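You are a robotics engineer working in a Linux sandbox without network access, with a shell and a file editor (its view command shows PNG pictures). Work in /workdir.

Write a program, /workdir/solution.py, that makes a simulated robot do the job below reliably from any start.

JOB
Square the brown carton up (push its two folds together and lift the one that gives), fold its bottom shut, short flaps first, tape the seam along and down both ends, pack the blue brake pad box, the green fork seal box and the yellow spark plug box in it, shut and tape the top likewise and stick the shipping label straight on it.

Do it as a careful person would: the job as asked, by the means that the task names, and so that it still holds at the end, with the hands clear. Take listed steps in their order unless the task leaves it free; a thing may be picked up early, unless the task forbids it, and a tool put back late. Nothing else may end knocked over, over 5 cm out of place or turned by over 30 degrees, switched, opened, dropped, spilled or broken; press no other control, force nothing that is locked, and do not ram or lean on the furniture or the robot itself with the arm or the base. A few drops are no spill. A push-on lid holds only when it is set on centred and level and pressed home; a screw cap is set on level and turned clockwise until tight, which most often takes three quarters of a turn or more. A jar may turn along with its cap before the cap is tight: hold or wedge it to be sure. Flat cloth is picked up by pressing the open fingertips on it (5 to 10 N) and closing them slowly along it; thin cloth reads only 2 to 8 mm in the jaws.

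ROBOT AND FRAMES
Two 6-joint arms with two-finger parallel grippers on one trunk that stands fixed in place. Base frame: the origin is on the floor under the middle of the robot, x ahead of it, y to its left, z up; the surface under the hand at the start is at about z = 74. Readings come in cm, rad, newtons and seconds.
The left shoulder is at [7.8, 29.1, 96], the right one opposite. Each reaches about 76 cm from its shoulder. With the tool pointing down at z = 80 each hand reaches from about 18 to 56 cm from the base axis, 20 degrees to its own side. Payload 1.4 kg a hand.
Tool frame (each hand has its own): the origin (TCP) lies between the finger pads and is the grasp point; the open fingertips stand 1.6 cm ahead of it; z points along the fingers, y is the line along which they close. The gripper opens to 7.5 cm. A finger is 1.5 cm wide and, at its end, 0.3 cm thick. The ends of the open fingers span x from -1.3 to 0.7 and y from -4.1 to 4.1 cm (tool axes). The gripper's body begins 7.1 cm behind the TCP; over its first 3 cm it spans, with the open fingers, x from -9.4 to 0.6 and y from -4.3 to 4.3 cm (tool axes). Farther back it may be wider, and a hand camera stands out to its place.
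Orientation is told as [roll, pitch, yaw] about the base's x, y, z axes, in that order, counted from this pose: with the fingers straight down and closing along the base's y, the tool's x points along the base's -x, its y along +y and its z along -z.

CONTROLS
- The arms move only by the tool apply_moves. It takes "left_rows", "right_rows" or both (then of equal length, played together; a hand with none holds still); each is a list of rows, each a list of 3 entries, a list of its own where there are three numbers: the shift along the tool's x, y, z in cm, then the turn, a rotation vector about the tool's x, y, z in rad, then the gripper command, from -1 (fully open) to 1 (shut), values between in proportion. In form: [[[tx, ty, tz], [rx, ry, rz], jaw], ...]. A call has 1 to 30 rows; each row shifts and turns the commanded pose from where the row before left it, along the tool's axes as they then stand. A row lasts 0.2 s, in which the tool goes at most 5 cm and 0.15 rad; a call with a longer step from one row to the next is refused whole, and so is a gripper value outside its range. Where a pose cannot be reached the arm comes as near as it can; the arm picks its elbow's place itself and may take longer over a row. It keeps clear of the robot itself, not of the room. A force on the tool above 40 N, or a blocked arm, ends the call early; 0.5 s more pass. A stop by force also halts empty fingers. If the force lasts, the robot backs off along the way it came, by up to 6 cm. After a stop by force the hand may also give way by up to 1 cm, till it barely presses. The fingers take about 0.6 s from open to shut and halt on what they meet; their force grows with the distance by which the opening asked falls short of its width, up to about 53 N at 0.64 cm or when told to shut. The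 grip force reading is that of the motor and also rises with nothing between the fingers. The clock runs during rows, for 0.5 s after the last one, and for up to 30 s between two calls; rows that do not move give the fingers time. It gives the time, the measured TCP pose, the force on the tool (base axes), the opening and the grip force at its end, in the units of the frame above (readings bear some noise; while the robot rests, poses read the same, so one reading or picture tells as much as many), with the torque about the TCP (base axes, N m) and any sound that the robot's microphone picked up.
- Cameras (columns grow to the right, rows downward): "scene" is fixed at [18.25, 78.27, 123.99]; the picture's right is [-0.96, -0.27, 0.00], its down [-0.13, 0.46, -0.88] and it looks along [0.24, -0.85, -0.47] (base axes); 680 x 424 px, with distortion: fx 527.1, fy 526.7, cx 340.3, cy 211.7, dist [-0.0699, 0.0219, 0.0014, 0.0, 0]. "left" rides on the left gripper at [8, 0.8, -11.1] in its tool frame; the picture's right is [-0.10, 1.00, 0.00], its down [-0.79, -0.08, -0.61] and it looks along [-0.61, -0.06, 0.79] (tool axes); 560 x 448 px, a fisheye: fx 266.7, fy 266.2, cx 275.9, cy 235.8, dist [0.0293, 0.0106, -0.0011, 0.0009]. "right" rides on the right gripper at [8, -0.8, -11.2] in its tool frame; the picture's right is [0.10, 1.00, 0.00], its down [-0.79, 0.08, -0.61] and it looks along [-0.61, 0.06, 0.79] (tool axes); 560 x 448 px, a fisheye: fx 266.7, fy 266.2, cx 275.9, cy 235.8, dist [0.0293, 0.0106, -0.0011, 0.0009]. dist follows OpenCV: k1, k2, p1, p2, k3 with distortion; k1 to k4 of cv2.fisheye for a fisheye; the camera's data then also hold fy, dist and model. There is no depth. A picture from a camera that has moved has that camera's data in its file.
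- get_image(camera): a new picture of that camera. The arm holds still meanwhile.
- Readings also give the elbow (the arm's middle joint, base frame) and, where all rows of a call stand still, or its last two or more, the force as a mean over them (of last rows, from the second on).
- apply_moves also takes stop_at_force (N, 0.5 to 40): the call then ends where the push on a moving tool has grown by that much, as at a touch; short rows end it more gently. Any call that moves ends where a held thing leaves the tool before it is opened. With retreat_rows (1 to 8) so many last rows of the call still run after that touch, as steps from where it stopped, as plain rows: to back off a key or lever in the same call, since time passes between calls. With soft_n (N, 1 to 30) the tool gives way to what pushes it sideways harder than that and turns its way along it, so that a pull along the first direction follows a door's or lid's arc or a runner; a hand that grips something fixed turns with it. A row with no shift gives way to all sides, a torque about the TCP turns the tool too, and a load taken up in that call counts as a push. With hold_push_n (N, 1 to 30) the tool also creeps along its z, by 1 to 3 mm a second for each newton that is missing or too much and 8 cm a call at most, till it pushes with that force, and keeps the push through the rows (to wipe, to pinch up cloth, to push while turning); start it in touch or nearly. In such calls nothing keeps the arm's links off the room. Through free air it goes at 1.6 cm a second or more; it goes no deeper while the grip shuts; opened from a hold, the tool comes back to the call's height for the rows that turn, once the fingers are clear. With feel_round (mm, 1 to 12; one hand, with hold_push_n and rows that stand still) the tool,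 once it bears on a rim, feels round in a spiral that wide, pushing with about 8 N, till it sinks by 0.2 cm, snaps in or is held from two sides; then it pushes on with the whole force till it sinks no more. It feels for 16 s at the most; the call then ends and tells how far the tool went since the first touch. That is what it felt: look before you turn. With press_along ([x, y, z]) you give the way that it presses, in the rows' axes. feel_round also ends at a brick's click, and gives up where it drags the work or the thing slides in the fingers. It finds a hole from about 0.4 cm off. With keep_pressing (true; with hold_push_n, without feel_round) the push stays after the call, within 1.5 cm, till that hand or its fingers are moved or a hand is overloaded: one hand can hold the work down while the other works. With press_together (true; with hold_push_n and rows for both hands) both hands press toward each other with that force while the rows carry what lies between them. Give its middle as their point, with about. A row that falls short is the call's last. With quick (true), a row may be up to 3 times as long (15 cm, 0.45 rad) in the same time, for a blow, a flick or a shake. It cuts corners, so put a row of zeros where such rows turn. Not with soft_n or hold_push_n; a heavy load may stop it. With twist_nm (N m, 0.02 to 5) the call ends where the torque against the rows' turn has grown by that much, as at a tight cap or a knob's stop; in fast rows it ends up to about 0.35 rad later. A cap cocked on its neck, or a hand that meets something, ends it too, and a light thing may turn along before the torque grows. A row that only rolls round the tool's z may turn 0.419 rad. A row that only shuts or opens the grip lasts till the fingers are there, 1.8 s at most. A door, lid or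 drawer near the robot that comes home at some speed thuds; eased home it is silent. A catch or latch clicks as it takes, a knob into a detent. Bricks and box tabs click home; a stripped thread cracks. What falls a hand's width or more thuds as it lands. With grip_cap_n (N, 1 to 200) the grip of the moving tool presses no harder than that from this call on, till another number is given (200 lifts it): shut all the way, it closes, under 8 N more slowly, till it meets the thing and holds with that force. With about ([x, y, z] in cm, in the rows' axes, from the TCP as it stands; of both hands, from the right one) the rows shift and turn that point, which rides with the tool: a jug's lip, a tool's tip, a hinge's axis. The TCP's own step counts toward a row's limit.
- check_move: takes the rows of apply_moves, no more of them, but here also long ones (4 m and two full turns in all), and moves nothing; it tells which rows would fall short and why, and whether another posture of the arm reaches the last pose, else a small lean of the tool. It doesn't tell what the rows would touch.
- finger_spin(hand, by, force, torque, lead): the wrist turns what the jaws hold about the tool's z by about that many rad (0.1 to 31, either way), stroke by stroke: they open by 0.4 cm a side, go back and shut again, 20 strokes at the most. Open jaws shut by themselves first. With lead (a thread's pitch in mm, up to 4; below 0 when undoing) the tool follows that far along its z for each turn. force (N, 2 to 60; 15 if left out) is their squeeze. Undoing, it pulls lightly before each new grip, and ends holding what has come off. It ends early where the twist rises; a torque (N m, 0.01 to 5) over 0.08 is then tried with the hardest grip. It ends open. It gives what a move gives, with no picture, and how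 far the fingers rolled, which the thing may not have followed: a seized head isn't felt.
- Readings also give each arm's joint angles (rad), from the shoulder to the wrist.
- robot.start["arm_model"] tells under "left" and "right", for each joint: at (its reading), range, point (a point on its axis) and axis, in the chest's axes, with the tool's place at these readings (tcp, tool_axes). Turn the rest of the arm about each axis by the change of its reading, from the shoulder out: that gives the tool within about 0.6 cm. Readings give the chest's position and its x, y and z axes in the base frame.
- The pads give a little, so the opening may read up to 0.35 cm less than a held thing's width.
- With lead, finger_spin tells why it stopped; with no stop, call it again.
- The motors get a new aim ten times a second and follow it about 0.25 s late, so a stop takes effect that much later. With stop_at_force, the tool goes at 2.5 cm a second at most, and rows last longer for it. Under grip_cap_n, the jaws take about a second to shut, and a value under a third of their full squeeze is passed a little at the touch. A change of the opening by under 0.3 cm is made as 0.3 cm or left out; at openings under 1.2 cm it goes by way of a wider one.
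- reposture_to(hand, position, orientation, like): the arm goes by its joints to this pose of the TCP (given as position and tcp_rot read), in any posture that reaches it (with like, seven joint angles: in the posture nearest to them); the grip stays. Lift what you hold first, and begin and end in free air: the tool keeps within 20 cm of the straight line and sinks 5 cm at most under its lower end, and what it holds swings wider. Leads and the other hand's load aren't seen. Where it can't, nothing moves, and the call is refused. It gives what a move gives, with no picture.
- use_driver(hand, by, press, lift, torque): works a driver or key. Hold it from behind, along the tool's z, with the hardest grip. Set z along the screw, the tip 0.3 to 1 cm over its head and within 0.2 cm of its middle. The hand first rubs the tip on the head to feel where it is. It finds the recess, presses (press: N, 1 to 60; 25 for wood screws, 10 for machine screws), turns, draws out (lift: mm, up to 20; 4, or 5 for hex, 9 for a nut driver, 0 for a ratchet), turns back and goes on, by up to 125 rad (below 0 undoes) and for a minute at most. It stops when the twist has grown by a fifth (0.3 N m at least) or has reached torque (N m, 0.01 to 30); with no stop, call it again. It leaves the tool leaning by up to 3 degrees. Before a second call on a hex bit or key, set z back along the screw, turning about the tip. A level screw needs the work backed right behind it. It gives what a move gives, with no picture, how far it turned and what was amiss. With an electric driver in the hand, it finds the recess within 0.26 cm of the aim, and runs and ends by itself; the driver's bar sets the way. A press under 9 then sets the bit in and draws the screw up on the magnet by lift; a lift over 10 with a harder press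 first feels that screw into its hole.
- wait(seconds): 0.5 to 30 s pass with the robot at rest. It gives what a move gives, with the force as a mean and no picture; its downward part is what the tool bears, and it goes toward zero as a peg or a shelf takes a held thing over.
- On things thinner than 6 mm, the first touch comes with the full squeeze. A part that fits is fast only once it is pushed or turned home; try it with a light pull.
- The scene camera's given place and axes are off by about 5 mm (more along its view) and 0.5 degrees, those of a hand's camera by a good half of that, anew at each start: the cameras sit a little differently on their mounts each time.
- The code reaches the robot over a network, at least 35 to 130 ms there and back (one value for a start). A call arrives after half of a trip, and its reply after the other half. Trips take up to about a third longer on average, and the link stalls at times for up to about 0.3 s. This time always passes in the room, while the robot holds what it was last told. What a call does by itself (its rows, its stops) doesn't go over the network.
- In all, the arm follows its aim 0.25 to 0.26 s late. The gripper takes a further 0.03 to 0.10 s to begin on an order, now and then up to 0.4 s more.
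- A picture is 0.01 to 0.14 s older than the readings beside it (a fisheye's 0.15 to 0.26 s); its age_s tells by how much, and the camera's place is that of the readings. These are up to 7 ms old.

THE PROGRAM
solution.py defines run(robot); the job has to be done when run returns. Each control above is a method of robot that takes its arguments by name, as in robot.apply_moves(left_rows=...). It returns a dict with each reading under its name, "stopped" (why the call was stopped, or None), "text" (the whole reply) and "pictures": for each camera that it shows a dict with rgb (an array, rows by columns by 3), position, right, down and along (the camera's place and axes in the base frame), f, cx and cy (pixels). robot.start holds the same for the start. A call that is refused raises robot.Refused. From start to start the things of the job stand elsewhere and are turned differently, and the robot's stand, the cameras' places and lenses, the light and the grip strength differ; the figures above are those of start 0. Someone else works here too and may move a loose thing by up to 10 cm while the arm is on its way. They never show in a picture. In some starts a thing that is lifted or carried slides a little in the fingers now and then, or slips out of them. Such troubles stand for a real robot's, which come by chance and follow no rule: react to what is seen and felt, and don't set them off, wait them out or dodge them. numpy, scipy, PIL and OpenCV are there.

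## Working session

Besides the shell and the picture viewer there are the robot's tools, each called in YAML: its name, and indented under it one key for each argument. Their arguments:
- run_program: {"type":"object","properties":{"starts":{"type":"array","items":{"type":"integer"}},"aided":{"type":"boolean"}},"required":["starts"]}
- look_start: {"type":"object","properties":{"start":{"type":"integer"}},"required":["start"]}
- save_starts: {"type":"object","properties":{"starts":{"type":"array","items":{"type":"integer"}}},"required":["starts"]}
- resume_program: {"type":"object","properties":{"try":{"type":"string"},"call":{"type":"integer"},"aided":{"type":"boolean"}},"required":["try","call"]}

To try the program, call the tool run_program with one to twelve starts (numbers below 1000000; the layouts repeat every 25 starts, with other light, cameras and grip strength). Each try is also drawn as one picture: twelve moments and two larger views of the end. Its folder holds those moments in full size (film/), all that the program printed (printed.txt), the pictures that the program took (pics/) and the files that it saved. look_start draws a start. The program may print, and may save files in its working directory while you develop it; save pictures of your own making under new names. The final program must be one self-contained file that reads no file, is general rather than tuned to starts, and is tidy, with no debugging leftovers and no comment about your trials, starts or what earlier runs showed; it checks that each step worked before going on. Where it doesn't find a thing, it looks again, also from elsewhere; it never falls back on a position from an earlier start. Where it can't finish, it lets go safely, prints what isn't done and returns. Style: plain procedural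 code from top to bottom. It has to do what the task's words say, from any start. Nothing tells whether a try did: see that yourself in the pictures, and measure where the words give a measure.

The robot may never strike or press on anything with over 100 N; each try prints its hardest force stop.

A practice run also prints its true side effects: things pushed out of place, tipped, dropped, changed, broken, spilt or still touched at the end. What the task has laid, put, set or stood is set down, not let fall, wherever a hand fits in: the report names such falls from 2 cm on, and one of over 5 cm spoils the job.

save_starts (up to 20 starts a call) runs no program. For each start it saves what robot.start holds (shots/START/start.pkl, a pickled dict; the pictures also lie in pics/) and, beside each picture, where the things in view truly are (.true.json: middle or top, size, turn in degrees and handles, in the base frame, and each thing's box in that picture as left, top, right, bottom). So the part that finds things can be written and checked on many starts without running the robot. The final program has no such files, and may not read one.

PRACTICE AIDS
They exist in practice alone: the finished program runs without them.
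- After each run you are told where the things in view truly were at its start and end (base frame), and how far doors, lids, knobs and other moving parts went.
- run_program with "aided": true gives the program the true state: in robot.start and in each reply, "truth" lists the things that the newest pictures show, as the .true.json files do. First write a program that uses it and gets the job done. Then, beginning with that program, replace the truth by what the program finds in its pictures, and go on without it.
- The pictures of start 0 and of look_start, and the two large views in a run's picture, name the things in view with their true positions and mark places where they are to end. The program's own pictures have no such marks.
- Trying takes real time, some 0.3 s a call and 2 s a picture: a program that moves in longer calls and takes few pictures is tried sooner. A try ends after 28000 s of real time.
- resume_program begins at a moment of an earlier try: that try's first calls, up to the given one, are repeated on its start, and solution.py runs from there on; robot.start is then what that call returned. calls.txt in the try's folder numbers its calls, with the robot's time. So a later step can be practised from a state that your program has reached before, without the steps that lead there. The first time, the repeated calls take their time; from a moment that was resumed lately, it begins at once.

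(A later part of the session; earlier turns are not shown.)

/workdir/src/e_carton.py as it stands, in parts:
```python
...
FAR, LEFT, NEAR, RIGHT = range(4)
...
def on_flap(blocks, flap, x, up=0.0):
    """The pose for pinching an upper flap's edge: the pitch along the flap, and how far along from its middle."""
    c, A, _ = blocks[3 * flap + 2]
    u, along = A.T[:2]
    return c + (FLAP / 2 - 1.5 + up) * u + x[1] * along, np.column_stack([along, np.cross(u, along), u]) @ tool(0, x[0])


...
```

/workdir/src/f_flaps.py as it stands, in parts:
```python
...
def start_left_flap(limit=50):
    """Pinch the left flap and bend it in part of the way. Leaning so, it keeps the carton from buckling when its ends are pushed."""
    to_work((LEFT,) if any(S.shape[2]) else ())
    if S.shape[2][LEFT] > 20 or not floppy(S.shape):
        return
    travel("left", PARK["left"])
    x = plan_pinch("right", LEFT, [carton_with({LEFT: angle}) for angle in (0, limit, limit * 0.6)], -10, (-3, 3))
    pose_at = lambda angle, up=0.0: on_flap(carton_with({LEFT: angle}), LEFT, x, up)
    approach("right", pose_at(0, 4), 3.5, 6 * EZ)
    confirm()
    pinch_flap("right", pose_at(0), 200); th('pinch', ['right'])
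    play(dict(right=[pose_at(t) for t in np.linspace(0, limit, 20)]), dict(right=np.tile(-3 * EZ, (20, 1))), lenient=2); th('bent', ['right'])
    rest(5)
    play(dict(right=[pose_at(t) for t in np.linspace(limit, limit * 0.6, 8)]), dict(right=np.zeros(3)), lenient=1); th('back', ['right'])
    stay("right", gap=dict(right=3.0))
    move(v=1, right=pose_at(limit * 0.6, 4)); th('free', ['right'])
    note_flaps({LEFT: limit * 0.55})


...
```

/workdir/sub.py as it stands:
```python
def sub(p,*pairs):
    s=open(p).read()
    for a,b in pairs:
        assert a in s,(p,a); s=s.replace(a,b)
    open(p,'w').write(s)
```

```bash
cd /workdir && cat src/c_plan.py src/y_run.py; cat go.sh; cat dev/p1.py
```

```text
# ---------------------------------------------------------------- planning

ROBOT = [block((-15, 15.5), (-40, 40), (60, 89)), block((-8, 5), (-5, 5), (89, 170))]
SHOULDER = {"left": block((3, 9), (27, 33), (89, 98)), "right": block((3, 9), (-33, -27), (89, 98))}
PARK = {"left": (vec(27, 36, 100), tool(15, 15)), "right": (vec(27, -44, 100), tool(-25, 15))}


def filled(parts, step):
    """Points all through convex sets of points."""
    points = np.vstack([np.linspace(a, b, int(norm(b - a) / 0.7) + 2) for part in parts for i, a in enumerate(part) for b in part[:i]])
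    return points[np.unique(np.round(points / step), axis=0, return_index=True)[1]]


@functools.lru_cache(None)
def skin(gap):
    """Points all over the hand, in the tool's axes."""
    parts = hand_parts((np.zeros(3), np.eye(3)), gap)
    return np.vstack([filled(parts[:2], 1.3), filled(parts[2:], 2.0), *parts])


def figure(hand, goal, gap=None):
    """Points of the arm and the hand (as it is, or empty at this opening); the thickness at each; the room wanted round each;
    the margin to the joints' limits."""
    q, margin = solve(hand, goal)
    knees = skeleton(hand, q)
    gap, held = (max(S.gap[hand], opening(hand) * bool(S.thing[hand])), S.held[hand]) if gap is None else (gap, S.held[hand][:0])
    own = np.vstack([skin(round(gap, 1)), held])
    arm = np.vstack([np.linspace(a, b, n) for a, b, n in zip(knees, knees[1:], (9, 2, 9, 3, 2))])
    wanted = np.r_[np.clip((1.6 - own[:, 2]) / 7, 0.25, 1.5), np.full(len(arm), 2.0)]
    wanted[len(own) - len(held):len(own)] = 1.0
    return np.vstack([goal[0] + own @ goal[1].T, arm]), np.r_[np.zeros(len(own)), np.full(len(arm), 4.0)], wanted, margin


def other(hand):
    return HANDS[hand == "left"]


def surroundings(*but):
    return ROBOT + [b for name, blocks in S.room.items() if name not in but for b in blocks]


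def ease(hand, goal, blocks, gap=None, beside=None, touching=False, berth=0.0):
    """How freely the arm stands at a pose: 1 or more is ample, below 0 it is out of reach or hits something.
    Where it is touching, the fingertips do not count. Where it is only passing, with a berth, the joints' limits do not."""
    points, thick, wanted, margin = figure(hand, goal, gap)
    if margin < 0.03:
        return (margin - 0.03) * 10 - 1
    keep = wanted > 0.25 if touching else wanted > 0
    points, thick, wanted = points[keep], thick[keep], np.maximum(wanted[keep], berth)
    near = [b for b in blocks if norm(b[0] - goal[0]) < norm(b[2]) + 45] or ROBOT
    free = min(((clearance(points, near) - thick) / wanted).min(), (margin - 0.03) / 0.22 + 9 * (berth > 0),
               (clearance(points[thick == 0], [SHOULDER[hand]]).min() - 3.5) / 2.5)
    if beside is not None:
        mine, theirs = ((np.arange(len(t)) % 2 == 0) | (t > 0) for t in (thick, beside[1]))
        gaps = cdist(points[mine], beside[0][theirs]) - 1.5 * (thick[mine, None] + beside[1][theirs])
        free = min(free, gaps.min() / 2.5)
    return free


def choose(judge, middle, spread, tries=400, dear=0.1):
    """The numbers near middle for which the worst of the eases that judge yields is best, and that ease."""
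    middle, spread, rng = np.array(middle, float), np.array(spread, float), np.random.default_rng(0)
    best, worth, worst = middle, -np.inf, None
    for k in range(tries):
        noise = spread * rng.normal(size=middle.shape) * (k > 0)
        x = middle + noise if k < tries / 3 else best + noise * 0.08 ** (k / tries) * (rng.random(middle.shape) < 0.6)
        cost, low = dear * np.mean(((x - middle) / spread) ** 2), 1.0
        for value in judge(x) if low - cost > worth else ():
            low = min(low, value)
            if low - cost <= worth:
                break
        if low - cost > worth:
            best, worth, worst = x, low - cost, low
    return best, worst


def decide(what, judge, middle, spread, least=-0.3):
    x, worst = choose(judge, middle, spread)
    log("decide", what, x, round(float(worst), 2))
    if worst < least:
        raise Trouble(f"there is no room to {what}")
    return x


def mate(hand):
    return figure(other(hand), S.aim[other(hand)])


def plan(what, hand, pose_at, keys, blocks_at, gap_at, seeds, spread, beside_at=None):
    """Plan how a hand goes through pose_at(numbers, t), with numbers chosen at the keys of t, the first key first.
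    The search begins at each of the seeds. Gives route(t)."""
    spread, (blocks_at, beside_at) = np.array(spread, float), map(functools.lru_cache(None), (blocks_at, beside_at or (lambda t: mate(hand))))
    free = lambda x, t: ease(hand, pose_at(x, t), blocks_at(t), gap_at(t), beside_at(t), touching=True)
    low, found = -np.inf, None
    for first in sorted((choose(lambda x: [free(x, keys[0])], seed, spread, 200) for seed in seeds), key=lambda f: -f[1]):
        chosen, worst = {}, 1.0
        for t in keys:
            near = min(chosen, key=lambda k: abs(k - t), default=t)
            start = chosen.get(near, first[0])
            chosen[t], value = choose(lambda x: (free(*a) for a in ((x, t), ((x + start) / 2, (t + near) / 2))), start, spread / 1.5, 300)
            worst = min(worst, value)
        low, found = max((low, found), (worst, chosen), key=lambda f: f[0])
        if low > 0.7:
            break
    log("plan", what, round(float(low), 2), *[f"{t:.0f}:{found[t].round().astype(int).tolist()}" for t in sorted(found)])
    if low < -0.2:
        raise Trouble(f"there is no room to {what}")
    ts = sorted(found)
    return lambda t: pose_at(vec(*(np.interp(t, ts, column) for column in np.array([found[k] for k in ts]).T)), t)


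def leaning(x):
    """Tool axes from a tilt about x, a tilt about y and a heading."""
    return turn((x[0], x[1], 0)) @ tool(x[2])


def outward(hand, place, pitch, *more, spins=(0, 90, -90)):
    """Seeds for leaning that point a hand away from its shoulder."""
    yaw = heading(place - (6, 30 * side_of(hand), 0))
    return [vec(pitch * sin(yaw), -pitch * cos(yaw), yaw + spin, *more) for spin in spins]


def find_way(free, q0, q1, enough):
    """Joint angles that lead from q0 to q1 with each measure of free(q) enough, or near the ends no less than there; or None."""
    e0, e1 = free(q0) - 0.05, free(q1) - 0.05
    fits = lambda q: np.all(free(q) >= np.minimum(enough, np.minimum(e0 + 3 * np.abs(q - q0).max(), e1 + 3 * np.abs(q - q1).max())))

    def clear(a, b):
        n = int(np.abs(b - a).max() / 0.06) + 2
        return all(fits(a + (b - a) * t) for t in sorted(np.arange(1, n) / n, key=lambda t: (t * 7.3) % 1))

    if clear(q0, q1):
        return [q0, q1]
    rng, trees = np.random.default_rng(0), ([[q0]], [[q1]])
    for k in range(1200):
        mine, theirs = trees[k % 2], trees[1 - k % 2]
        branch = mine[rng.integers(len(mine))]
        q = branch[-1] + rng.normal(size=6) * vec(0.2, 0.3, 0.25, 0.3, 0.3, 0.5) * rng.uniform(0.3, 1.6)
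        if np.all((q > LIMITS[:, 0] + 0.1) & (q < LIMITS[:, 1] - 0.1)) and q[2] > CRANK + 0.3 and free(q).min() > enough and clear(branch[-1], q):
            mine.append(branch + [q])
            near = min(theirs, key=lambda b: norm(b[-1] - q))
            if clear(q, near[-1]):
                way = (mine[-1] + near[::-1])[::1 - 2 * (k % 2)]
                for i in range(len(way) - 2, 0, -1):
                    if clear(way[i - 1], way[i + 1]):
                        del way[i]
                return way
    return None


def travel(hand, goal, gap=None):
    """Go through free air to a pose, round whatever stands in the way: by a wide berth if there is room for one."""
    blocks, beside = surroundings(), mate(hand)
    q0, (q1, margin) = solve(hand, S.aim[hand])[0], solve(hand, goal)
    if margin < 0.01:
        log("REACH", hand, q1, goal[0])
        raise Trouble(f"a place is out of the {hand} hand's reach")
    for berths, enough in (((0.25, 2.5), 1.15), ((0.25, 1.2), 1.15), ((0.25,), 0.5)):
        free = lambda q: vec(*(min(ease(hand, calibrated(hand, q, S.cal[hand]), blocks, g, beside, berth=b) for g in {None, gap}) for b in berths))
        way = find_way(free, q0, q1, enough)
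        if way:
            break
        log('   no way', hand, berths, free(q0), free(q1))
    else:
        raise Trouble(f"the {hand} hand finds no free way")
    path = [calibrated(hand, q, S.cal[hand]) for a, b in zip(way, way[1:])
            for q in np.linspace(a, b, int(np.abs(b - a).max() / 0.075) + 3)[1:]]
    play({hand: path + [goal]}, gap=None if gap is None else {hand: gap})
    regain(hand)


def make_room(hand, *goals):
    """Park the other hand if it is in the way of these poses."""
    if min(ease(hand, goal, ROBOT, OPEN, mate(hand)) - ease(hand, goal, ROBOT, OPEN) for goal in goals) < -0.01:
        travel(other(hand), PARK[other(hand)])


def approach(hand, goal, gap=None, point=TIP):
    """Travel to a pose and come to rest there, ready to push with a point of the tool."""
    travel(hand, goal, gap)
    S.push[hand] = (np.zeros(3), point)
    settle(hand)


def empty_hands():
    """The hands that carry nothing, the one that reaches farther across first."""
    return sorted((hand for hand in HANDS if not S.thing[hand]), key=lambda hand: side_of(hand) * (S.aim[hand][0][1] + 15))


def let_go():
    """Where a hand is near something: stop pushing, open it if it carries nothing, and draw it back a little."""
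    near = [hand for hand in HANDS if np.any(S.push[hand][0]) or ease(hand, pose(hand), surroundings()[len(ROBOT):], berth=5) < 1]
    for hand in sorted(near, key=opening, reverse=True):
        with contextlib.suppress(Trouble):
            p, R = pose(hand)
            move(n=4, push={hand: np.zeros(3)}, gap={} if S.thing[hand] else {hand: min(OPEN, opening(hand) + 2)}, **{hand: (p, R)})
            ways = [(p + far * unit(way), R) for far in (5, 2.5) for way in (-R[:, 2], EZ - R[:, 2], EZ, EZ - EX)]
            move(v=1, **{hand: max(ways, key=lambda goal: min(0.3, ease(hand, goal, surroundings("carton"), None, mate(hand), berth=0.25)))})


def attempt(step, *args, tries=4):
    """Do a step; where it goes wrong, let go and begin it afresh."""
    for left in reversed(range(tries)):
        try:
            log("==", step.__name__, *[a for a in args if np.ndim(a) == 0] if not any(isinstance(a, tuple) for a in args) else "")
            return step(*args)
        except Trouble as trouble:
            log("TROUBLE", trouble)
            let_go()
            if not left:
                raise
            for hand in empty_hands() if left < tries - 1 else ():
                with contextlib.suppress(Trouble):
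                    travel(hand, PARK[hand])


def foremost(normal, R, gap=0.0):
    """The point of the fingertips that first meets a face (tool axes)."""
    corners = TIP + np.array([(x, y * (gap / 2 + 0.3), 0) for x in (-0.8, 0.8) for y in (-1, 1)])
    heights = corners @ R.T @ normal
    weights = np.exp((heights.min() - heights) / 0.15)
    return weights @ corners / weights.sum()


def fingertips(place, normal, R, gap=0.0):
    """The pose in which the fingertips touch a face at a place."""
    return at(place, R, foremost(normal, R, gap))


# ---------------------------------------------------------------- the job

def get_ready():
    """Calibrate, find the things, choose places for the carton, and set the gun down out of its way."""
    flat = S.spot["flat"] = calibrate()
    x, y = flat[:2]
    note_carton(lying(*flat, 2), (2, STRAIGHT, STRAIGHT))
    S.room["table"] = [block((x - 20, 120), (-130, 80), (60, TABLE))]
    S.room["leaflet"] = [block((x + 23, 120), (y - 35, y + 30), (TABLE, TABLE + 24))]
    S.room["unseen"] = [block((x - 20, 120), (-130, 80), (TABLE, TABLE + 8))]
    attempt(seek_supplies, x - 2, y + 30)
    attempt(seek_gun, x + 3, y - 39)
    del S.room["unseen"]
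    S.spot["work"], S.spot["turning"] = free_place(max(46, x - 5), -23, 125, 18), free_place(max(44, x - 7), -18, 92, 25)
    S.spot["rest"] = gun_rest(flat); log('spots', *[f'{k} {S.spot[k].round()}' for k in ('work', 'turning', 'gun', 'rest')])
    attempt(move_gun, S.spot["rest"])


def turn_upright():
    attempt(tip_over, 0)
    stand_up()


def label_carton():
    attempt(stick_label)
    check_label()


def tidy_up():
    """Set down a box that is still held, put the gun back and draw the hands clear."""
    for hand in HANDS:
        if S.thing[hand] in BOXES:
            attempt(hand_on, hand, S.thing[hand])
    if "home" in S.spot:
        travel("left", PARK["left"])
        attempt(move_gun, S.spot["home"])
    for hand in HANDS:
        attempt(travel, hand, PARK[hand])


JOB = [("find the things", get_ready),
       ("square the carton up", lambda: attempt(square_up, itertools.cycle((1.0, 0.7, 1.3)), tries=6)),
       ("stand it on its top", stand_up),
       ("fold its bottom shut", lambda: fold_flaps(152)),
       ("tape its bottom", lambda: attempt(tape, 5.8)),
       ("turn it upright", turn_upright),
       *((f"pack the {name} box", functools.partial(attempt, pack, name)) for name in BOXES),
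       ("fold its top shut", lambda: fold_flaps(148)),
       ("tape its top", lambda: attempt(tape, 4.9)),
       ("stick the label on", label_carton)]


def run(robot):
    begin(robot)
    for k, (_, step) in enumerate(JOB):
        try:
            step()
        except (Trouble, robot.Refused) as trouble:
            print(f"Stopped, as {trouble}. Not done:", ", ".join(what for what, _ in JOB[k:]))
            let_go()
            break
    try:
        tidy_up()
    except (Trouble, robot.Refused) as trouble:
        print(f"Stopped, as {trouble}. Not done: put the tape gun back and draw the hands clear")
#!/bin/bash
# go.sh [run/ck_name.pkl | -] [stop] [extra dev files]
ck=$1; stop=$2; shift 2
if [ "$ck" = "-" ]; then ./mk.sh dev/p1.py "$@"; else f=$(ls runs/${ck%%:*}*/ck_${ck##*:}.pkl | head -1); ./mk.sh -c $f dev/p1.py "$@"; echo "FROM = '${ck##*:}'" >> solution.py; dirname $f; fi
echo "STOP = '$stop'" >> solution.py

NAMES = 'ready square stand folded taped upright blue green yellow topfolded toptaped label home'.split()


def run(robot):
    todo = dict(zip(NAMES, [s for _, s in JOB] + [tidy_up])); names = NAMES
    if 'CHECKPOINT' in globals():
        restore(robot); names = names[names.index(FROM) + 1:]
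    else:
        begin(Counter(robot))
    for name in names:
        try:
            todo[name]()
        except Trouble as t:
            log('FAILED', name, t); print('FAILED', name, t); return
        checkpoint(name)
        if name == globals().get('STOP'): return
```

```bash
cd /workdir && python3 - <<'E'
from sub import sub
sub('src/e_carton.py',("""    u, along = A.T[:2]
    return c""","""    u, along = A[:, 0], A[:, 1] * (-1 if flap == LEFT else 1)
    return c"""))
sub('src/f_flaps.py',("], -10, (-3, 3))","], 10, (-3, 3))"))
E
grep -n "def panels" -A22 src/c_see.py; ./go.sh 109_start312:stand folded; grep -n "stand" runs/109_start312/log.txt | tail -3
```

```text
247:def panels(place, square, bottom=(0, 0, 0, 0), top=(0, 0, 0, 0)):
248-    """Blocks of the front, left, back and right wall, each followed by its bottom and its top flap.
249-    The carton's x runs from its bottom to its top, its y along the front wall, its z toward the back wall."""
250-    lean = WIDE * vec(0, -cos(square), sin(square))
251-    a, b = (LONG * EY - lean) / 2, (-LONG * EY - lean) / 2
252-    ring, out = [b, a, a + lean, b + lean, b], []
253-    for i in range(4):
254-        along = unit(ring[i + 1] - ring[i])
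255-        inward = vec(0, -along[2], along[1])
256-        middle = (ring[i] + ring[i + 1] - BOARD * inward) / 2
257-        half, hinge = (WIDE / 2, 4.7) if i % 2 else (LONG / 2, 5.1)
258-        out.append((middle, np.column_stack([EX, along, inward]), vec(hinge, half, BOARD / 2)))
259-        for end, angle in ((-1, bottom[i]), (1, top[i])):
260-            u, n = end * EX * cos(angle) + inward * sin(angle), end * inward * cos(angle) - EX * sin(angle)
261-            out.append((middle + end * hinge * EX + u * FLAP / 2, np.column_stack([u, along, n]), vec(FLAP / 2, half - 0.3, BOARD / 2)))
262-    return [(place[0] + place[1] @ c, place[1] @ A, s) for c, A, s in out]
263-
264-
265-def resting(place, shape):
266-    """The pose lowered or raised onto the bench."""
267-    return shifted(place, EZ * (TABLE - min(c[2] - np.abs(A[2]) @ s for c, A, s in panels(place, *shape))))
268-
269-
resume at call 183
runs/109_start312
62:checkpoint stand call 183
```

resume_program:
  try: "109_start312"
  call: 183
  aided: true

```text
start 312: the program ran to its end; ended at 705 s after 191 calls; force stops 0; side effects: none; picture: runs/117_start312/film.png
truly, at the start (base frame, cm): brown carton middle [48.0, -7.0, 74.2], turned -90.0 degrees; blue brake pad box middle [42.0, 28.5, 75.8], turned 0.0 degrees; brown carton inside top [43.5, -7.0, 81.8], turned -90.0 degrees; green fork seal box middle [41.7, 13.6, 75.7], turned -1.0 degrees; yellow spark plug box middle [42.4, 21.0, 75.7], turned 1.0 degrees; shipping label middle [55.1, 20.9, 81.5], turned -91.0 degrees; orange spares tray middle [42.0, 21.0, 74.7], turned -90.0 degrees; brown carton left bottom flap middle [39.5, -3.5, 74.8], turned to 0.0 degrees (shut 90.0, open 0.0); brown carton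 front bottom flap middle [39.1, -7.0, 74.2], turned to 0.0 degrees (shut 90.0, open 0.0); brown carton back bottom flap middle [39.1, -22.0, 75.1], turned to 0.0 degrees (shut 90.0, open 0.0); label feeder middle [57.7, 20.8, 77.7], turned -91.0 degrees; brown carton left wall middle [48.0, -3.5, 74.8], turned to 2.0 degrees (shut 90.0, open 0.0); brown carton right bottom flap middle [39.5, -25.5, 74.4], turned to -0.0 degrees (shut 90.0, open 0.0); brown carton back wall middle [48.0, -22.0, 75.1], turned to 178.0 degrees (shut 90.0, open 0.0); brown carton right wall middle [48.0, -25.5, 74.4], turned to 2.0 degrees (shut 90.0, open 0.0); brown carton left top flap middle [56.5, -3.5, 74.8], turned to 0.0 degrees (shut 90.0, open 0.0)
truly, at the end (base frame, cm): brown carton middle [40.1, -26.1, 86.6], turned -53.0 degrees; blue brake pad box middle [42.0, 28.5, 75.8], turned 0.0 degrees; brown carton inside top [46.3, -21.5, 91.1], turned -53.0 degrees; green fork seal box middle [41.7, 13.6, 75.7], turned -1.0 degrees; yellow spark plug box middle [42.4, 21.0, 75.7], turned 1.0 degrees; shipping label middle [55.1, 20.9, 81.5], turned -91.0 degrees; brown carton left bottom flap middle [41.9, -15.9, 91.0], turned to 94.5 degrees (shut 90.0, open 0.0); brown carton front bottom flap middle [42.4, -24.4, 94.3], turned to 46.7 degrees (shut 90.0, open 0.0); brown carton left wall middle [39.7, -12.7, 86.6], turned to 87.9 degrees (shut 90.0, open 0.0); brown carton back bottom flap middle [50.5, -19.0, 94.3], turned to 46.8 degrees (shut 90.0, open 0.0); brown carton right bottom flap middle [51.0, -27.5, 91.1], turned to 94.1 degrees (shut 90.0, open 0.0); brown carton back wall middle [52.7, -17.3, 86.6], turned to 92.1 degrees (shut 90.0, open 0.0); brown carton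 left top flap middle [39.7, -12.7, 78.2], turned to -0.0 degrees (shut 90.0, open 0.0); brown carton right wall middle [53.2, -30.6, 86.6], turned to 87.9 degrees (shut 90.0, open 0.0); brown carton front top flap middle [40.2, -26.1, 77.8], turned to 0.9 degrees (shut 90.0, open 0.0); brown carton back top flap middle [52.7, -17.3, 77.8], turned to 1.1 degrees (shut 90.0, open 0.0)
truly, parts that move: brown carton left bottom flap turns from 90 (shut) to 0 (open) degrees: 0 at the start, -0.4 to 155.7 on the way, 94.5 at the end; brown carton front bottom flap turns from 90 (shut) to 0 (open) degrees: 0 at the start, -3.3 to 82.7 on the way, 46.7 at the end; brown carton back bottom flap turns from 90 (shut) to 0 (open) degrees: 0 at the start, 0 to 82.4 on the way, 46.8 at the end; brown carton left wall turns from 90 (shut) to 0 (open) degrees: 2 at the start, 2 to 90.4 on the way, 87.9 at the end; brown carton right bottom flap turns from 90 (shut) to 0 (open) degrees: -0 at the start, -0.1 to 155.8 on the way, 94.1 at the end; brown carton back wall turns from 90 (shut) to 0 (open) degrees: 178 at the start, 89.6 to 178 on the way, 92.1 at the end; brown carton right wall turns from 90 (shut) to 0 (open) degrees: 2 at the start, 2 to 90.4 on the way, 87.9 at the end; brown carton left top flap turns from 90 (shut) to 0 (open) degrees: 0 at the start, 0 to 0 on the way, -0 at the end
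```

```bash
cd /workdir && cat lg.sh; W=210 ./lg.sh 117 "" 90 | cut -c1-230
```

```text
#!/bin/bash
# lg.sh run [from-pattern] [lines]
f=$(ls -d runs/$1* | head -1)/log.txt
if [ -n "$2" ]; then sed -n "/$2/,\$p" $f; else cat $f; fi | sed 's/  */ /g; s/\[ /[/g; s/ \]/]/g' | cut -c1-${W:-190} | head -${3:-70}
== start_left_flap
carton [0.05 -0.01 -0.49 93.65] [0.91 0.81 0.87] [0.97 0.96 0.99] err [-0.66 -0.21 0.] spread 0.07 sq 86.9
decide pinch a flap [48.99 -7.] 1.0
decide pinch a flap [30.01 3.15] 1.0
carton [-0.14 0.02 -0.09 92.39] [0.83 0.82 0.86] [0.96 0.98 0.99] err [-0.8 -0.19 0.] spread 0.05 sq 86.9
pinch #212 [37.4, -17.6, 86.6] -89.0 90 bt=1 lw=87 L[36.4 -12.3 96.8] e[0. -0.1 0.] F[-2 2 0] g0.3 d0.6/1 R[48.6 -29.2 96.1] e[0.1 0. 0.] F[1 0 1] g0.3 d0.5/1
over #213 [40.1, -27.1, 87.3] -55.0 90 bt=1 lw=89 L[36.2 -22.8 97.6] e[-0.3 -0. 0.1] F[-1 0 0] g0.3 d1.0/1 R[55.6 -29.9 96.7] e[-0.2 -0.1 -0.] F[3 1 1] g0.3 d0.4/2
set #216 [40.5, -27.3, 87.2] -55.0 90 bt=1 lw=90 L[36.5 -22.9 97.5] e[0. -0.1 -0.] F[2 -4 1] g0.3 d1.3/2 R[55.8 -29.7 96.6] e[0. 0. -0.1] F[-6 1 -3] g0.3 d0.6/1
down #217 [40.5, -27.1, 86.7] -54.0 90 bt=3 lw=90 L[36.5 -22.8 96.9] e[0.1 -0. 0.1] F[3 -5 2] g0.3 d1.5/3 R[55.8 -29.6 96.1] e[0. 0.2 0.] F[3 -1 5] g0.3 d0.4/1
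free #219 [40.5, -27.1, 86.6] -54.0 90 bt=2 lw=90 L[36.9 -22.8 101.2] e[0.4 -0. 0.4] F[-3 5 -2] g3.0 d1.3/2 R[56. -29.6 100.1] e[0.2 0.2 0.1] F[-5 0 -2] g3.0 d0.8/2
carton [0.06 0.15 0.99 89.85] [0.8 0.64 0.94] [0.98 0.98 0.99] err [-0.64 -0.25 0.] spread 0.05 sq 90.2
decide pinch a flap [23.64 -1.32] 0.84
carton [-0.18 0.02 -1.11 88.26] [0.8 1. 0.66] [0.98 0.98] err [-0.82 -0.23 0.] spread 0.08 sq 90.2
pinch #237 [40.6, -27.1, 86.7] -54.0 90 bt=2 lw=90 R[39.1 -13.9 96.1] e[0. 0.1 0.1] F[0 0 0] g0.2 d1.1/2
bent #238 [40.8, -27.3, 86.6] -53.0 90 lb=49 bt=2 lw=90 R[41.4 -17. 94.4] e[0.2 -0.2 0.1] F[-3 1 3] g0.2 d1.7/2
back #240 [40.7, -26.8, 86.7] -52.0 90 lb=30 bt=1 lw=89 R[40.4 -15.6 95.4] e[-0.1 0.2 0.1] F[2 -1 1] g0.2 d0.3/1
free #242 [40.6, -26.8, 86.6] -52.0 90 lb=26 bt=1 lw=89 R[41.8 -17.7 98.9] e[0.2 -0.2 0.1] F[-3 1 -2] g2.9 d0.4/1
== push_short_flaps 152
carton [0.29 0.61 2.75 90.54 26.87 -0.27] [0.85 0.64 0.87] [0.97 0.97 0.98] err [-0.61 -0.05 0.] spread 0.04 sq 89.2
plan fold a short flap 1.0 -15:[9, -5, 61] 30:[9, -5, 61] 50:[9, -5, 61] 70:[9, -5, 61] 100:[9, -5, 61] 125:[9, -5, 59]
plan fold a short flap 0.79 -15:[16, 14] 40:[17, 7] 65:[16, 8] 90:[14, 9] 123:[11, 10] 152:[11, 10]
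carton [-0.1 -0.07 -0.25 89.93] [0.85 0.63 0.94] [0.98 0.98 0.99] err [-0.7 -0.12 0.] spread 0.06 sq 89.2
a0 #259 [39.9, -25.8, 86.7] -53.0 90 lb=34 rb=5 bt=1 lw=85 L[38.9 -17.1 97.3] e[0.2 -0.2 0.7] F[-3 3 0] g0.0 d1.5/3 R[50.4 -33. 96.7] e[-0.5 0.7 -0.3] F[6 -4 1] g1.4 d1.5/1
a12 #260 [39.6, -25.6, 86.7] -53.0 90 fb=-2 lb=43 rb=8 bt=1 lw=85 L[39.3 -17.8 96.7] e[-0.1 -0.2 0.4] F[-4 4 1] g0.0 d1.7/3 R[49.9 -32.7 96.5] e[-0.2 -0. -0.3] F[5 -4 1] g1.4 d2.0/3
a30 #261 [39.6, -25.5, 86.6] -53.0 90 fb=-3 lb=54 rb=14 bt=1 lw=85 L[39.8 -18.5 95.7] e[-0.4 0.1 0.2] F[-5 6 2] g0.0 d2.3/3 R[50. -32.8 96.3] e[0.5 -0.8 0.2] F[6 -5 4] g3.1 d2.7/5
a52 #262 [39.6, -25.4, 86.6] -54.0 90 fb=-2 lb=70 rb=35 bt=1 lw=87 L[40.5 -19.1 94.1] e[-0.4 0.3 -0.] F[-4 6 3] g0.0 d2.8/4 R[49.5 -31.9 95.2] e[0.4 -0.4 0.7] F[-2 -2 4] g5.1 d2.6/6
a75 #263 [39.5, -25.3, 86.6] -54.0 90 fb=-2 lb=93 rb=68 bt=1 lw=88 L[40.7 -19.5 91.5] e[-0.4 0.2 -0.8] F[-4 4 1] g0.0 d2.7/4 R[49.3 -31.1 92.6] e[-0.2 0.5 0.4] F[-5 0 3] g7.2 d1.8/3
a90 #264 [39.5, -25.3, 86.6] -54.0 90 fb=-2 lb=100 rb=86 bt=1 lw=88 L[40.8 -19.5 90.6] e[-0.2 0.1 -0.5] F[-3 2 2] g0.0 d3.3/5 R[49.1 -30.9 91.1] e[-0.4 0.7 0.4] F[-4 1 3] g7.2 d2.0/3
a125 #265 [39.5, -25.3, 86.6] -54.0 90 fb=-2 lb=121 rb=86 bt=1 lw=88 L[40.3 -18.8 88.3] e[-0.1 0.1 -0.4] F[-2 3 2] g0.0 d3.6/7 R[49.1 -30.9 91.1] e[-0.4 0.7 0.3] F[-5 1 2] g7.2 d2.0/3
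k106 #266 [39.5, -25.3, 86.6] -54.0 90 fb=-2 lb=122 rb=104 bt=1 lw=88 L[40.2 -18.7 88.1] e[-0.2 0.2 -0.5] F[-3 2 0] g0.0 d3.5/7 R[49.1 -30.9 89.7] e[-0.3 0.6 0.5] F[-1 1 5] g6.9 d2.4/3
k123 #267 [39.5, -25.3, 86.6] -54.0 90 fb=-2 lb=123 rb=130 bt=1 lw=88 L[40.2 -18.6 88.1] e[-0.3 0.2 -0.6] F[-2 3 2] g0.0 d3.4/6 R[48.9 -31.2 87.4] e[-0.6 0.5 -0.2] F[-4 1 3] g6.5 d1.7/2
k135 #268 [39.7, -25.8, 86.6] -53.0 90 fb=-2 lb=126 rb=138 bt=1 lw=89 L[40.1 -18.6 88.] e[-0.3 0.3 -0.7] F[-2 2 1] g0.0 d3.2/6 R[48.7 -31.1 87.4] e[-1. 0.9 -0.4] F[-7 2 -1] g3.6 d1.7/2
k152 #269 [39.6, -25.8, 86.6] -53.0 90 fb=-1 lb=127 rb=156 bt=1 lw=90 L[40. -18.5 87.8] e[-0.4 0.4 -0.8] F[-3 2 1] g0.0 d3.1/6 R[48.9 -31.5 87.3] e[-1.1 1. -0.6] F[-6 4 -2] g2.1 d1.7/2
free #274 [40.3, -27.2, 86.6] -52.0 90 fb=-1 lb=76 rb=95 bt=1 lw=90 L[39.7 -18.3 95.6] e[-0.1 -0.1 -0.3] F[3 -3 0] g0.0 d1.4/2 R[49.7 -31.7 94.8] e[0.2 -0. 0.1] F[-4 1 -2] g7.2 d0.6/1
carton [-0.45 -0.27 0.87 90.41 72.35 92.41] [0.84 0.68 0.86] [0.98 0.95 0.99] err [-0.73 -0.14 0.] spread 0.04 sq 89.7
== crimp_left_flap 152
carton [0.08 -0.05 0.23 90.31] [0.88 0.74 0.92] [0.99 0.97 0.98] err [-0.65 -0.19 0.] spread 0.04 sq 89.7
plan fold a short flap 0.98 90:[11, 9] 123:[11, 9] 152:[10, 12]
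carton [0.05 0.12 -0.09 90.6] [0.91 0.54 0.81] [0.99 0.98] err [-0.6 -0.08 0.] spread 0.05 sq 89.7
a90 #293 [40.3, -27.2, 86.6] -52.0 90 fb=-1 lb=95 rb=94 bt=1 lw=90 L[27.5 36.1 98.6] e[-0.1 -0. 0.1] F[2 0 2] g7.5 d0.5/1 R[37.4 -17.2 90.4] e[-0.2 -0.3 -0.3] F[0 0 2] g7.2 d1.0/1
k106 #294 [40.2, -27.0, 86.6] -52.0 90 fb=-1 lb=109 rb=94 bt=1 lw=89 L[27.5 36.1 98.6] e[-0.1 -0. 0.1] F[2 0 1] g7.5 d0.5/1 R[37.4 -17.3 89.2] e[-0.3 -0.2 -0.1] F[0 0 3] g6.8 d1.2/2
k123 #295 [40.1, -26.9, 86.6] -52.0 90 fb=-1 lb=123 rb=94 bt=1 lw=89 L[27.5 36.1 98.6] e[-0.1 -0. 0.1] F[2 0 1] g7.5 d0.5/1 R[37.4 -17.1 87.6] e[-0.2 -0.3 -0.1] F[-1 0 3] g6.5 d1.3/2
k135 #296 [40.2, -26.8, 86.6] -52.0 90 fb=-1 lb=137 rb=94 bt=1 lw=88 L[27.5 36.1 98.6] e[-0.1 -0. 0.1] F[1 1 2] g7.5 d0.5/1 R[37.2 -16.8 87.4] e[-0.1 -0.2 -0.4] F[0 -1 1] g3.8 d0.9/2
 !! 297 ['0.5/1', '0.2/1'] stopped in row 4 (right hand): the held thing left the tool; the commanded pose is now the measured one
regain left True 0.0/0
regain right True 0.0/0
k152 #300 [40.3, -26.6, 86.8] -52.0 90 fb=-1 lb=156 rb=94 bt=1 lw=88 L[27.6 36. 98.6] e[-0. -0.1 0.1] F[0 0 0] g7.5 d0.4/1 R[36.7 -16.1 87.6] e[-0.2 -0. -0.3] F[0 0 -2] g2.1 d1.2/2
free #304 [40.0, -26.2, 86.6] -52.0 90 fb=-1 lb=95 rb=94 bt=1 lw=87 L[27.6 36. 98.5] e[0.1 -0.1 0.] F[0 0 0] g7.5 d0.4/1 R[37.6 -16.8 94.8] e[0.1 0. 0.] F[0 0 -1] g7.0 d1.0/1
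== crease 2
carton [0.12 0.77 -1.09 92.13 2.68 -2.38] [0.97 0.6 0.93] [0.97 0.93 0.99] err [-0.43 0.06 0.] spread 0.03 sq 87.4
decide crease a long flap [76. 9.9 5.4] 1.0
carton [-0.3 -0.09 0.04 91.24] [0.94 0.73 0.84] [0.98 0.98 0.99] err [-0.73 -0.03 0.] spread 0.09 sq 87.4
pinch #322 [40.1, -26.2, 86.6] -53.0 90 fb=-2 lb=94 rb=94 bt=1 lw=87 L[34.1 -20. 97.2] e[-0. -0.2 0.3] F[-3 3 3] g0.2 d4.8/8
a14 #323 [40.1, -26.1, 86.7] -53.0 90 fb=13 lb=94 rb=94 bt=2 lw=88 L[35.4 -19.1 97.] e[-0. -0.1 0.3] F[0 -3 3] g0.2 d3.8/6
a32 #324 [40.1, -26.0, 86.7] -53.0 90 fb=30 lb=94 rb=94 bt=2 lw=87 L[36.5 -18.1 96.4] e[-0. -0. 0.3] F[0 0 6] g0.2 d5.2/8
a49 #325 [40.1, -25.9, 86.7] -53.0 90 fb=47 lb=94 rb=94 bt=2 lw=87 L[37.5 -17.3 95.4] e[0. 0. 0.3] F[-1 1 6] g0.2 d5.0/8
a66 #326 [40.1, -25.9, 86.7] -53.0 90 fb=65 lb=94 rb=94 bt=2 lw=87 L[38.1 -16.8 94.1] e[-0. 0.1 0.3] F[0 0 6] g0.2 d4.8/8
a84 #327 [40.1, -26.0, 86.7] -53.0 90 fb=82 lb=94 rb=94 bt=2 lw=87 L[38.6 -16.6 92.5] e[0.1 0. 0.3] F[-1 2 5] g0.2 d3.6/6
back #329 [40.2, -26.0, 86.6] -52.0 90 fb=47 lb=94 rb=94 bt=1 lw=87 L[37.5 -17.4 95.4] e[0.1 0. 0.1] F[1 2 0] g0.2 d0.6/3
light #330 [40.3, -26.0, 86.6] -52.0 90 fb=47 lb=94 rb=94 bt=1 lw=87 L[37.5 -17.4 95.3] e[0.1 0. 0.1] F[0 2 -2] g0.2 d1.4/1
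free #332 [40.3, -26.0, 86.6] -52.0 90 fb=47 lb=94 rb=94 bt=1 lw=87 L[35.4 -13.4 95.8] e[0. 0. -0.2] F[2 -2 0] g3.0 d1.2/2
carton [0.4 0.19 0.6 92.43 2.32 46.17] [0.93 0.71 0.92] [0.99 0.93 1.] err [-0.58 -0.09 0.] spread 0.03 sq 87.4
== crease 0
carton [0.04 -0.08 -0.08 92.39 2. 46.15] [0.95 0.7 0.93] [0.99 0.94 0.99] err [-0.54 -0.17 0.] spread 0.02 sq 87.4
decide crease a long flap [80.13 9.93 5.35] 1.0
carton [-0.12 0.06 -0.39 91.33] [0.95 0.78 0.85] [0.99 0.94 0.99] err [-0.66 -0.12 0.] spread 0.06 sq 87.4
pinch #357 [40.3, -26.0, 86.6] -52.0 90 bb=1 fb=47 lb=94 rb=94 bt=1 lw=87 L[46.7 -10.7 96.6] e[-0.2 -0. -0.3] F[0 0 6] g0.2 d5.7/9
a18 #358 [40.3, -26.0, 86.6] -52.0 90 bb=16 fb=47 lb=94 rb=94 bt=1 ft=1 lw=88 L[45.7 -11.4 96.5] e[-0. 0.1 -0.2] F[1 -1 4] g0.2 d4.5/7
a34 #359 [40.2, -26.0, 86.7] -52.0 90 bb=32 fb=47 lb=94 rb=94 bt=1 ft=1 lw=88 L[44.6 -12.2 95.9] e[-0. 0.2 -0.1] F[0 0 6] g0.3 d5.0/8
a51 #360 [40.2, -26.0, 86.7] -53.0 90 bb=49 fb=47 lb=94 rb=94 bt=1 ft=1 lw=88 L[43.7 -12.9 95.] e[-0. 0.1 -0.] F[0 0 6] g0.3 d4.9/8
a67 #361 [40.2, -26.0, 86.6] -53.0 90 bb=66 fb=47 lb=94 rb=94 bt=1 ft=1 lw=88 L[43.2 -13.5 93.8] e[0. 0. 0.] F[1 0 5] g0.3 d4.8/8
a84 #362 [40.2, -26.1, 86.6] -53.0 90 bb=82 fb=47 lb=94 rb=94 bt=1 ft=1 lw=88 L[42.8 -13.7 92.4] e[-0. 0. 0.2] F[-2 4 7] g0.3 d3.8/7
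back #364 [40.1, -26.1, 86.6] -53.0 90 bb=48 fb=47 lb=94 rb=94 bt=1 ft=1 lw=88 L[43.9 -12.8 95.] e[-0. 0.1 -0.3] F[0 0 0] g0.2 d0.3/3
light #365 [40.1, -26.1, 86.6] -53.0 90 bb=47 fb=47 lb=94 rb=94 bt=1 ft=1 lw=88 L[43.9 -12.8 95.] e[-0. 0.1 -0.3] F[0 0 -2] g0.2 d1.7/2
free #367 [40.1, -26.1, 86.6] -53.0 90 bb=47 fb=47 lb=94 rb=94 bt=1 ft=1 lw=88 L[40.7 -9.9 95.6] e[-0.1 -0.2 -0.2] F[2 -2 -2] g3.0 d1.2/2
carton [-0.03 -0.15 -0.65 91.87 48.32 44.08] [0.97 0.63 0.91] [0.98 0.93 0.98] err [-0.57 -0.15 0.] spread 0.05 sq 87.9
checkpoint folded call 374
```

```bash
cd /workdir && cat src/g_tape.py
```

```text
# ---------------------------------------------------------------- the tape gun

# The gun is carried about in a grip from behind the handle, but taping needs the reverse grip.
HANDLE = vec(-19.5, 3.2, 0)
WORK_GRIP = (HANDLE, tool(180, -20))
ROLLER, GUN_HIGH = 1.15, TABLE + 2.9
END = LONG / 2 + BOARD + ROLLER
BEAR, NONE = 2.4, (0, 0, 0)


def gripping(gun, grip, up=0.0):
    return within(gun, *grip[0]) + up * EZ, gun[1] @ grip[1]


def in_tool(grip, points):
    return (points - grip[0]) @ grip[1]


def note_gun(x):
    S.spot["gun"], S.room["gun"] = x, carried(upright(*x, GUN_HIGH), GUN)


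def seek_gun(x, y):
    """Look for the gun round a place, from elsewhere if need be."""
    S.room.pop("gun", None)
    for turned, reach in ((0, 15), (30, 20), (-20, 24)):
        zone = corners(block((x - reach, x + reach), (y - 0.8 * reach, y + 0.8 * reach), (GUN_HIGH, GUN_HIGH)))
        found = find_gun([watch("right", zone, reach, 12 + reach, turned)], around(x, y, reach + 18))
        if found is not None:
            return note_gun(found)
    raise Trouble("the tape gun was not found")


def locate_gun():
    seek_gun(*within(upright(*S.spot["gun"], 0), -14, 5, 0)[:2])


def hold_gun(grip):
    S.grip = grip
    carry("right", "gun", in_tool(grip, filled([corners(b) for b in GUN], 2.0)), (4.5, in_tool(grip, vec(-13, 4.5, 0))))
    S.push["right"] = (S.push["right"][0], in_tool(grip, np.zeros(3)))


def take_gun(grip):
    approach("right", gripping(upright(*S.spot["gun"], GUN_HIGH), grip, 6), OPEN)
    cam = look("right")
    x, share = refine([cam], [hued(cam, RED, 17)], GUN_RED, S.spot["gun"], GUN_HIGH)
    log("gun again", x - S.spot["gun"], share)
    if share < 0.35:
        raise Trouble("the tape gun has moved")
    gun = upright(*x, GUN_HIGH)
    move(v=1, right=gripping(gun, grip))
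    settle("right")
    if not shut("right", 200, 1.5, 2.8):
        raise Trouble("the tape gun's handle is not between the fingers")
    del S.room["gun"]
    S.spot.setdefault("home", x)
    hold_gun(grip)
    move(v=1, right=gripping(gun, grip, 3)); th('gun', ['right'])


def check_grip():
    """See by its red hub how far the gun has slid in the fingers."""
    cam, (p, R) = look("right"), pose("right")
    Q = R @ S.grip[1].T
    build = lambda x: (carried((p - Q @ (S.grip[0] + (x[0], 0, x[1])), Q), GUN_RED[1:]), [cam])
    x, shares = fit(build, (0, 0), np.zeros(2), (1, 1), [hued(cam, RED, 17)], (40, 25, 12, 6, 4, 4), 0.4)
    log("grip", x, shares)
    if shares[0] > 0.3:
        hold_gun((S.grip[0] + (x[0], 0, x[1]), S.grip[1]))
    if opening("right") < 1.5 or shares[0] <= 0.3 or np.any(np.abs(S.grip[0] - HANDLE) > (2.5, 1, 0.9)):
        raise Trouble("the tape gun has slipped in the fingers")


def put_gun(x):
    gun, grip = upright(*x, GUN_HIGH), S.grip
    travel("right", gripping(gun, grip, 3))
    settle("right")
    S.push["right"] = (np.zeros(3), S.load["right"][1])
    move(v=0.5, right=gripping(gun, grip), push=dict(right=-5 * EZ)); th('put', ['right'])
    carry("right", None)
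    S.push["right"] = (np.zeros(3), TIP)
    stay("right", n=5, gap=dict(right=OPEN))
    move(v=2, right=gripping(gun, grip, 6))
    note_gun(x)


def move_gun(x):
    """Take the gun from behind and set it down at x, y and heading."""
    if not S.thing["right"]:
        locate_gun()
        grip, blocks = lambda p: (HANDLE - max(p[1], 0) * EX, tool(0, p[0])), surroundings("gun")
        ways = list(itertools.product((upright(*S.spot["gun"], GUN_HIGH), upright(*x, GUN_HIGH)), (6, 0)))
        take_gun(grip(decide("take the gun", lambda p: (ease("right", gripping(gun, grip(p), up), blocks, OPEN) for gun, up in ways), (20, 0), (12, 1))))
    put_gun(x)
    locate_gun()
    if norm(S.spot["gun"][:2] - x[:2]) > 3 or abs(wrap(S.spot["gun"][2] - x[2])) > 8:
        raise Trouble("the tape gun does not lie where it was put")


def gun_rest(flat):
    """A place for the gun out of the carton's way, where it can be taken in either grip."""
    base, blocks = lying(*flat, 2), surroundings("gun", "carton", "table")
    busy = [(within(base, 0, -18, 0), base[1], vec(14, 8, 9))] + [(*upright(*S.spot[k], TABLE), vec(17, 13, 9)) for k in ("work", "turning")]
    points = filled([corners(b) for b in GUN], 3.0)

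    def spot(x):
        return vec(*within(upright(*x, 0), *-HANDLE)[:2], x[2])

    def judge(x):
        gun = upright(*spot(x), GUN_HIGH)
        feet = gun[0] + corners(*GUN[:2]) @ gun[1].T
        yield min(feet[:, 0].min() - (flat[0] - 15), feet[:, 1].min() - (flat[1] - 63)) / 2
        yield clearance(gun[0] + points @ gun[1].T, busy + blocks).min() / 4
        for grip, up in itertools.product(((HANDLE, tool(0, 30)), WORK_GRIP), (0, 6)):
            yield ease("right", gripping(gun, grip, up), blocks, OPEN)

    return spot(decide("set the gun down", judge, (flat[0] - 11, flat[1] - 50, 30), (5, 5, 15)))


# ---------------------------------------------------------------- taping

def taping(along, high, lean):
    """The tool's pose with the roller's axis this far along the seam and this high over the carton's top."""
    u, v = -EZ * cos(lean) - EY * sin(lean), EZ * sin(lean) - EY * cos(lean)
    return world(gripping((along * EY + (TOP + high) * EZ, np.column_stack([u, v, np.cross(u, v)])), S.grip))


def roll(*legs, may_part=False):
    """Take the roller through legs (along, high, lean, force, rows). Where it presses, the left hand, if it is on the carton,
    bears down hard meanwhile. Gives the number of times that the tape was heard to pay out."""
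    path, forces = [S.aim["right"]], [S.push["right"][0]]
    for along, high, lean, force, n in legs:
        path += line(path[-1], taping(along, high, lean), n)
        forces += list(np.linspace(forces[-1], way(*force), n + 1)[1:])
    S.heard, light = [], S.push["left"][0]
    if np.any(light) and norm(forces, axis=1).max() > 3:
        hard = light * np.interp(range(len(path) + 7), (-1, 3, len(path) + 2, len(path) + 6), (1, BEAR, BEAR, 1))[:, None]
        play(dict(left=[S.aim["left"]], right=path[:1] * 3 + path + path[-1:] * 4),
             dict(left=hard, right=np.array(forces[:1] * 3 + forces + forces[-1:] * 4)), lenient=1)
    else:
        play(dict(right=path[1:]), dict(right=np.array(forces[1:])), lenient=1)
    G = world((np.zeros(3), np.eye(3)))[1]
    log('roll', legs[-1][:3], G.T @ miss("right"), np.round(G.T @ S.last['right_contact_force']), G.T @ miss("left"), truth().get('brown carton', {}).get('centre'), trail('left'))
    if "snap" in S.heard and not may_part:
        raise Trouble("the tape parted too soon")
    return S.heard.count("rip")


def tape_end(side, lean, start, stop):
    """Roll the tape onto an end wall between two depths, and note by the roller where the wall then stands."""
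    for force in (5.5, 7):
        roll((side * (END + 0.8), -start, lean, NONE, 4))
        settle("right")
        push, along = vec(0, -side * force, 0), side * END
        taken = roll((along, -start, lean, NONE, 2), (along, -start, lean, push, 3), (along, -stop, lean, push, 10), (along, -stop, lean, 2.2 * unit(push), 3), may_part=True)
        note_carton(shifted(S.place, way(0, miss("right") @ way(0, 1, 0), 0)), S.shape)
        roll((along + side * 0.8, -stop, lean, NONE, 4), may_part=True)
        if taken:
            return
    raise Trouble("the tape does not take on an end of the carton")


def press_shut():
    """Press both long flaps down with the left hand astride the seam."""
    pose_at = lambda x, high: world(at(vec(0, 5, TOP + high), tool(-90, x[0]), TIP))
    blocks = surroundings("carton") + carton_with({FAR: 90, NEAR: 90})
    x = decide("press the flaps shut", lambda x: (ease("left", pose_at(x, high), blocks, OPEN, touching=True) for high in (0, 7)), (25,), (8,))
    approach("left", pose_at(x, 7), OPEN)
    confirm()
    move(v=1, left=pose_at(x, 3.8))
    force = bearable("left", pose_at(x, 0), -9 * EZ)
    move(v=0.4, left=pose_at(x, 1.5), gap=dict(left=6), push=dict(left=0.8 * force), lenient=2); th('p2', ['left'])
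    move(v=0.4, left=pose_at(x, 0), gap=dict(left=4.5), push=dict(left=force), lenient=2); th('p3', ['left']); log('force', force)


def lift_left():
    stay("left", push=dict(left=np.zeros(3)))
    move(v=1, left=shifted(S.aim["left"], 4 * EZ - S.aim["left"][1][:, 2]))
    travel("left", PARK["left"])


def steady(tail, lean):
    """Bear on the top beyond the seam with the flanks of the left fingers, leaving the left end free for the gun."""
    pose_at = lambda x, high=0: fingertips(world((vec(x[2], x[3], TOP + high), np.eye(3)))[0], EZ, tool(x[0], x[1]), 2.5)
    guns = [figure("right", taping(*a, lean)) for a in ((END + 1, -tail), (END + 1, ROLLER + 0.6), (END, -1), (9, ROLLER))]
    blocks = surroundings()

    def judge(x):
        yield (6.4 - x[2]) / 0.8
        yield (9.5 - x[3]) / 2
        yield (x[1] - 62) / 10
        for gun in guns:
            yield ease("left", pose_at(x), blocks, 2.5, gun, True)
            yield ease("left", leading("left", pose_at(x), -8 * BEAR * EZ), ROBOT, 2.5, [part[gun[2] != 1] for part in gun[:2]])
        yield ease("left", pose_at(x, 4), blocks, 2.5, mate("left"), True)

    x = decide("steady the carton", judge, (heading(way(0, -1, 0)) - 35, 76, 5.3, 7), (20, 8, 1, 3))
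    approach("left", pose_at(x, 4), 2.5)
    confirm(2.5)
    move(v=0.5, left=pose_at(x), push=dict(left=bearable("left", pose_at(x), -9 * EZ)), lenient=2); th('steady')


def tape(tail, lean=45):
    """Run the gun's roller up the right end, along the seam and down the left end, and pull away to part the tape."""
    if S.thing["right"]:
        put_gun(S.spot["rest"])
    to_work((FAR, NEAR))
    locate_gun()
    take_gun(WORK_GRIP)
    travel("right", taping(-END - 4, -tail, 0))
    press_shut()
    check_grip()
    tape_end(-1, 0, tail, 1.2); th('end', ['left'])
    if miss("left")[2] > 1.3:
        raise Trouble("the long flaps do not shut")
    roll((-END - 0.8, ROLLER + 0.8, 0, NONE, 5), (-10, ROLLER + 0.8, 0, NONE, 6))
    settle("right")
    down = (0, 0, -6)
    if roll((-10, ROLLER, 0, down, 4), (-2.5, ROLLER, 0, down, 13)) < 2:
        raise Trouble("the tape does not take on the seam")
    note_flaps({FAR: 90, NEAR: 90})
    lift_left()
    roll((4, ROLLER, 25, down, 13)); th('top')
    steady(tail, lean)
    check_grip()
    if not roll((10.2, ROLLER, lean, down, 13), (10.2, ROLLER + 0.7, lean, NONE, 3)):
        raise Trouble("the tape does not take on the seam")
    roll((END + 0.8, ROLLER + 0.7, lean, NONE, 6))
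    tape_end(1, lean, 1.2, tail + 0.3); th('end')
    lift_left()
    S.heard = []
    move(v=1, right=taping(END + 10, 1 - tail, lean)); th('cut')
    if "snap" not in S.heard:
        raise Trouble("the tape was not heard to part")
    put_gun(S.spot["rest"])
    survey((FAR, NEAR))
    if min(S.shape[2][FAR], S.shape[2][NEAR]) < 80:
        raise Trouble("the tape does not hold the flaps shut")
    note_flaps({FAR: 90, NEAR: 90})
```

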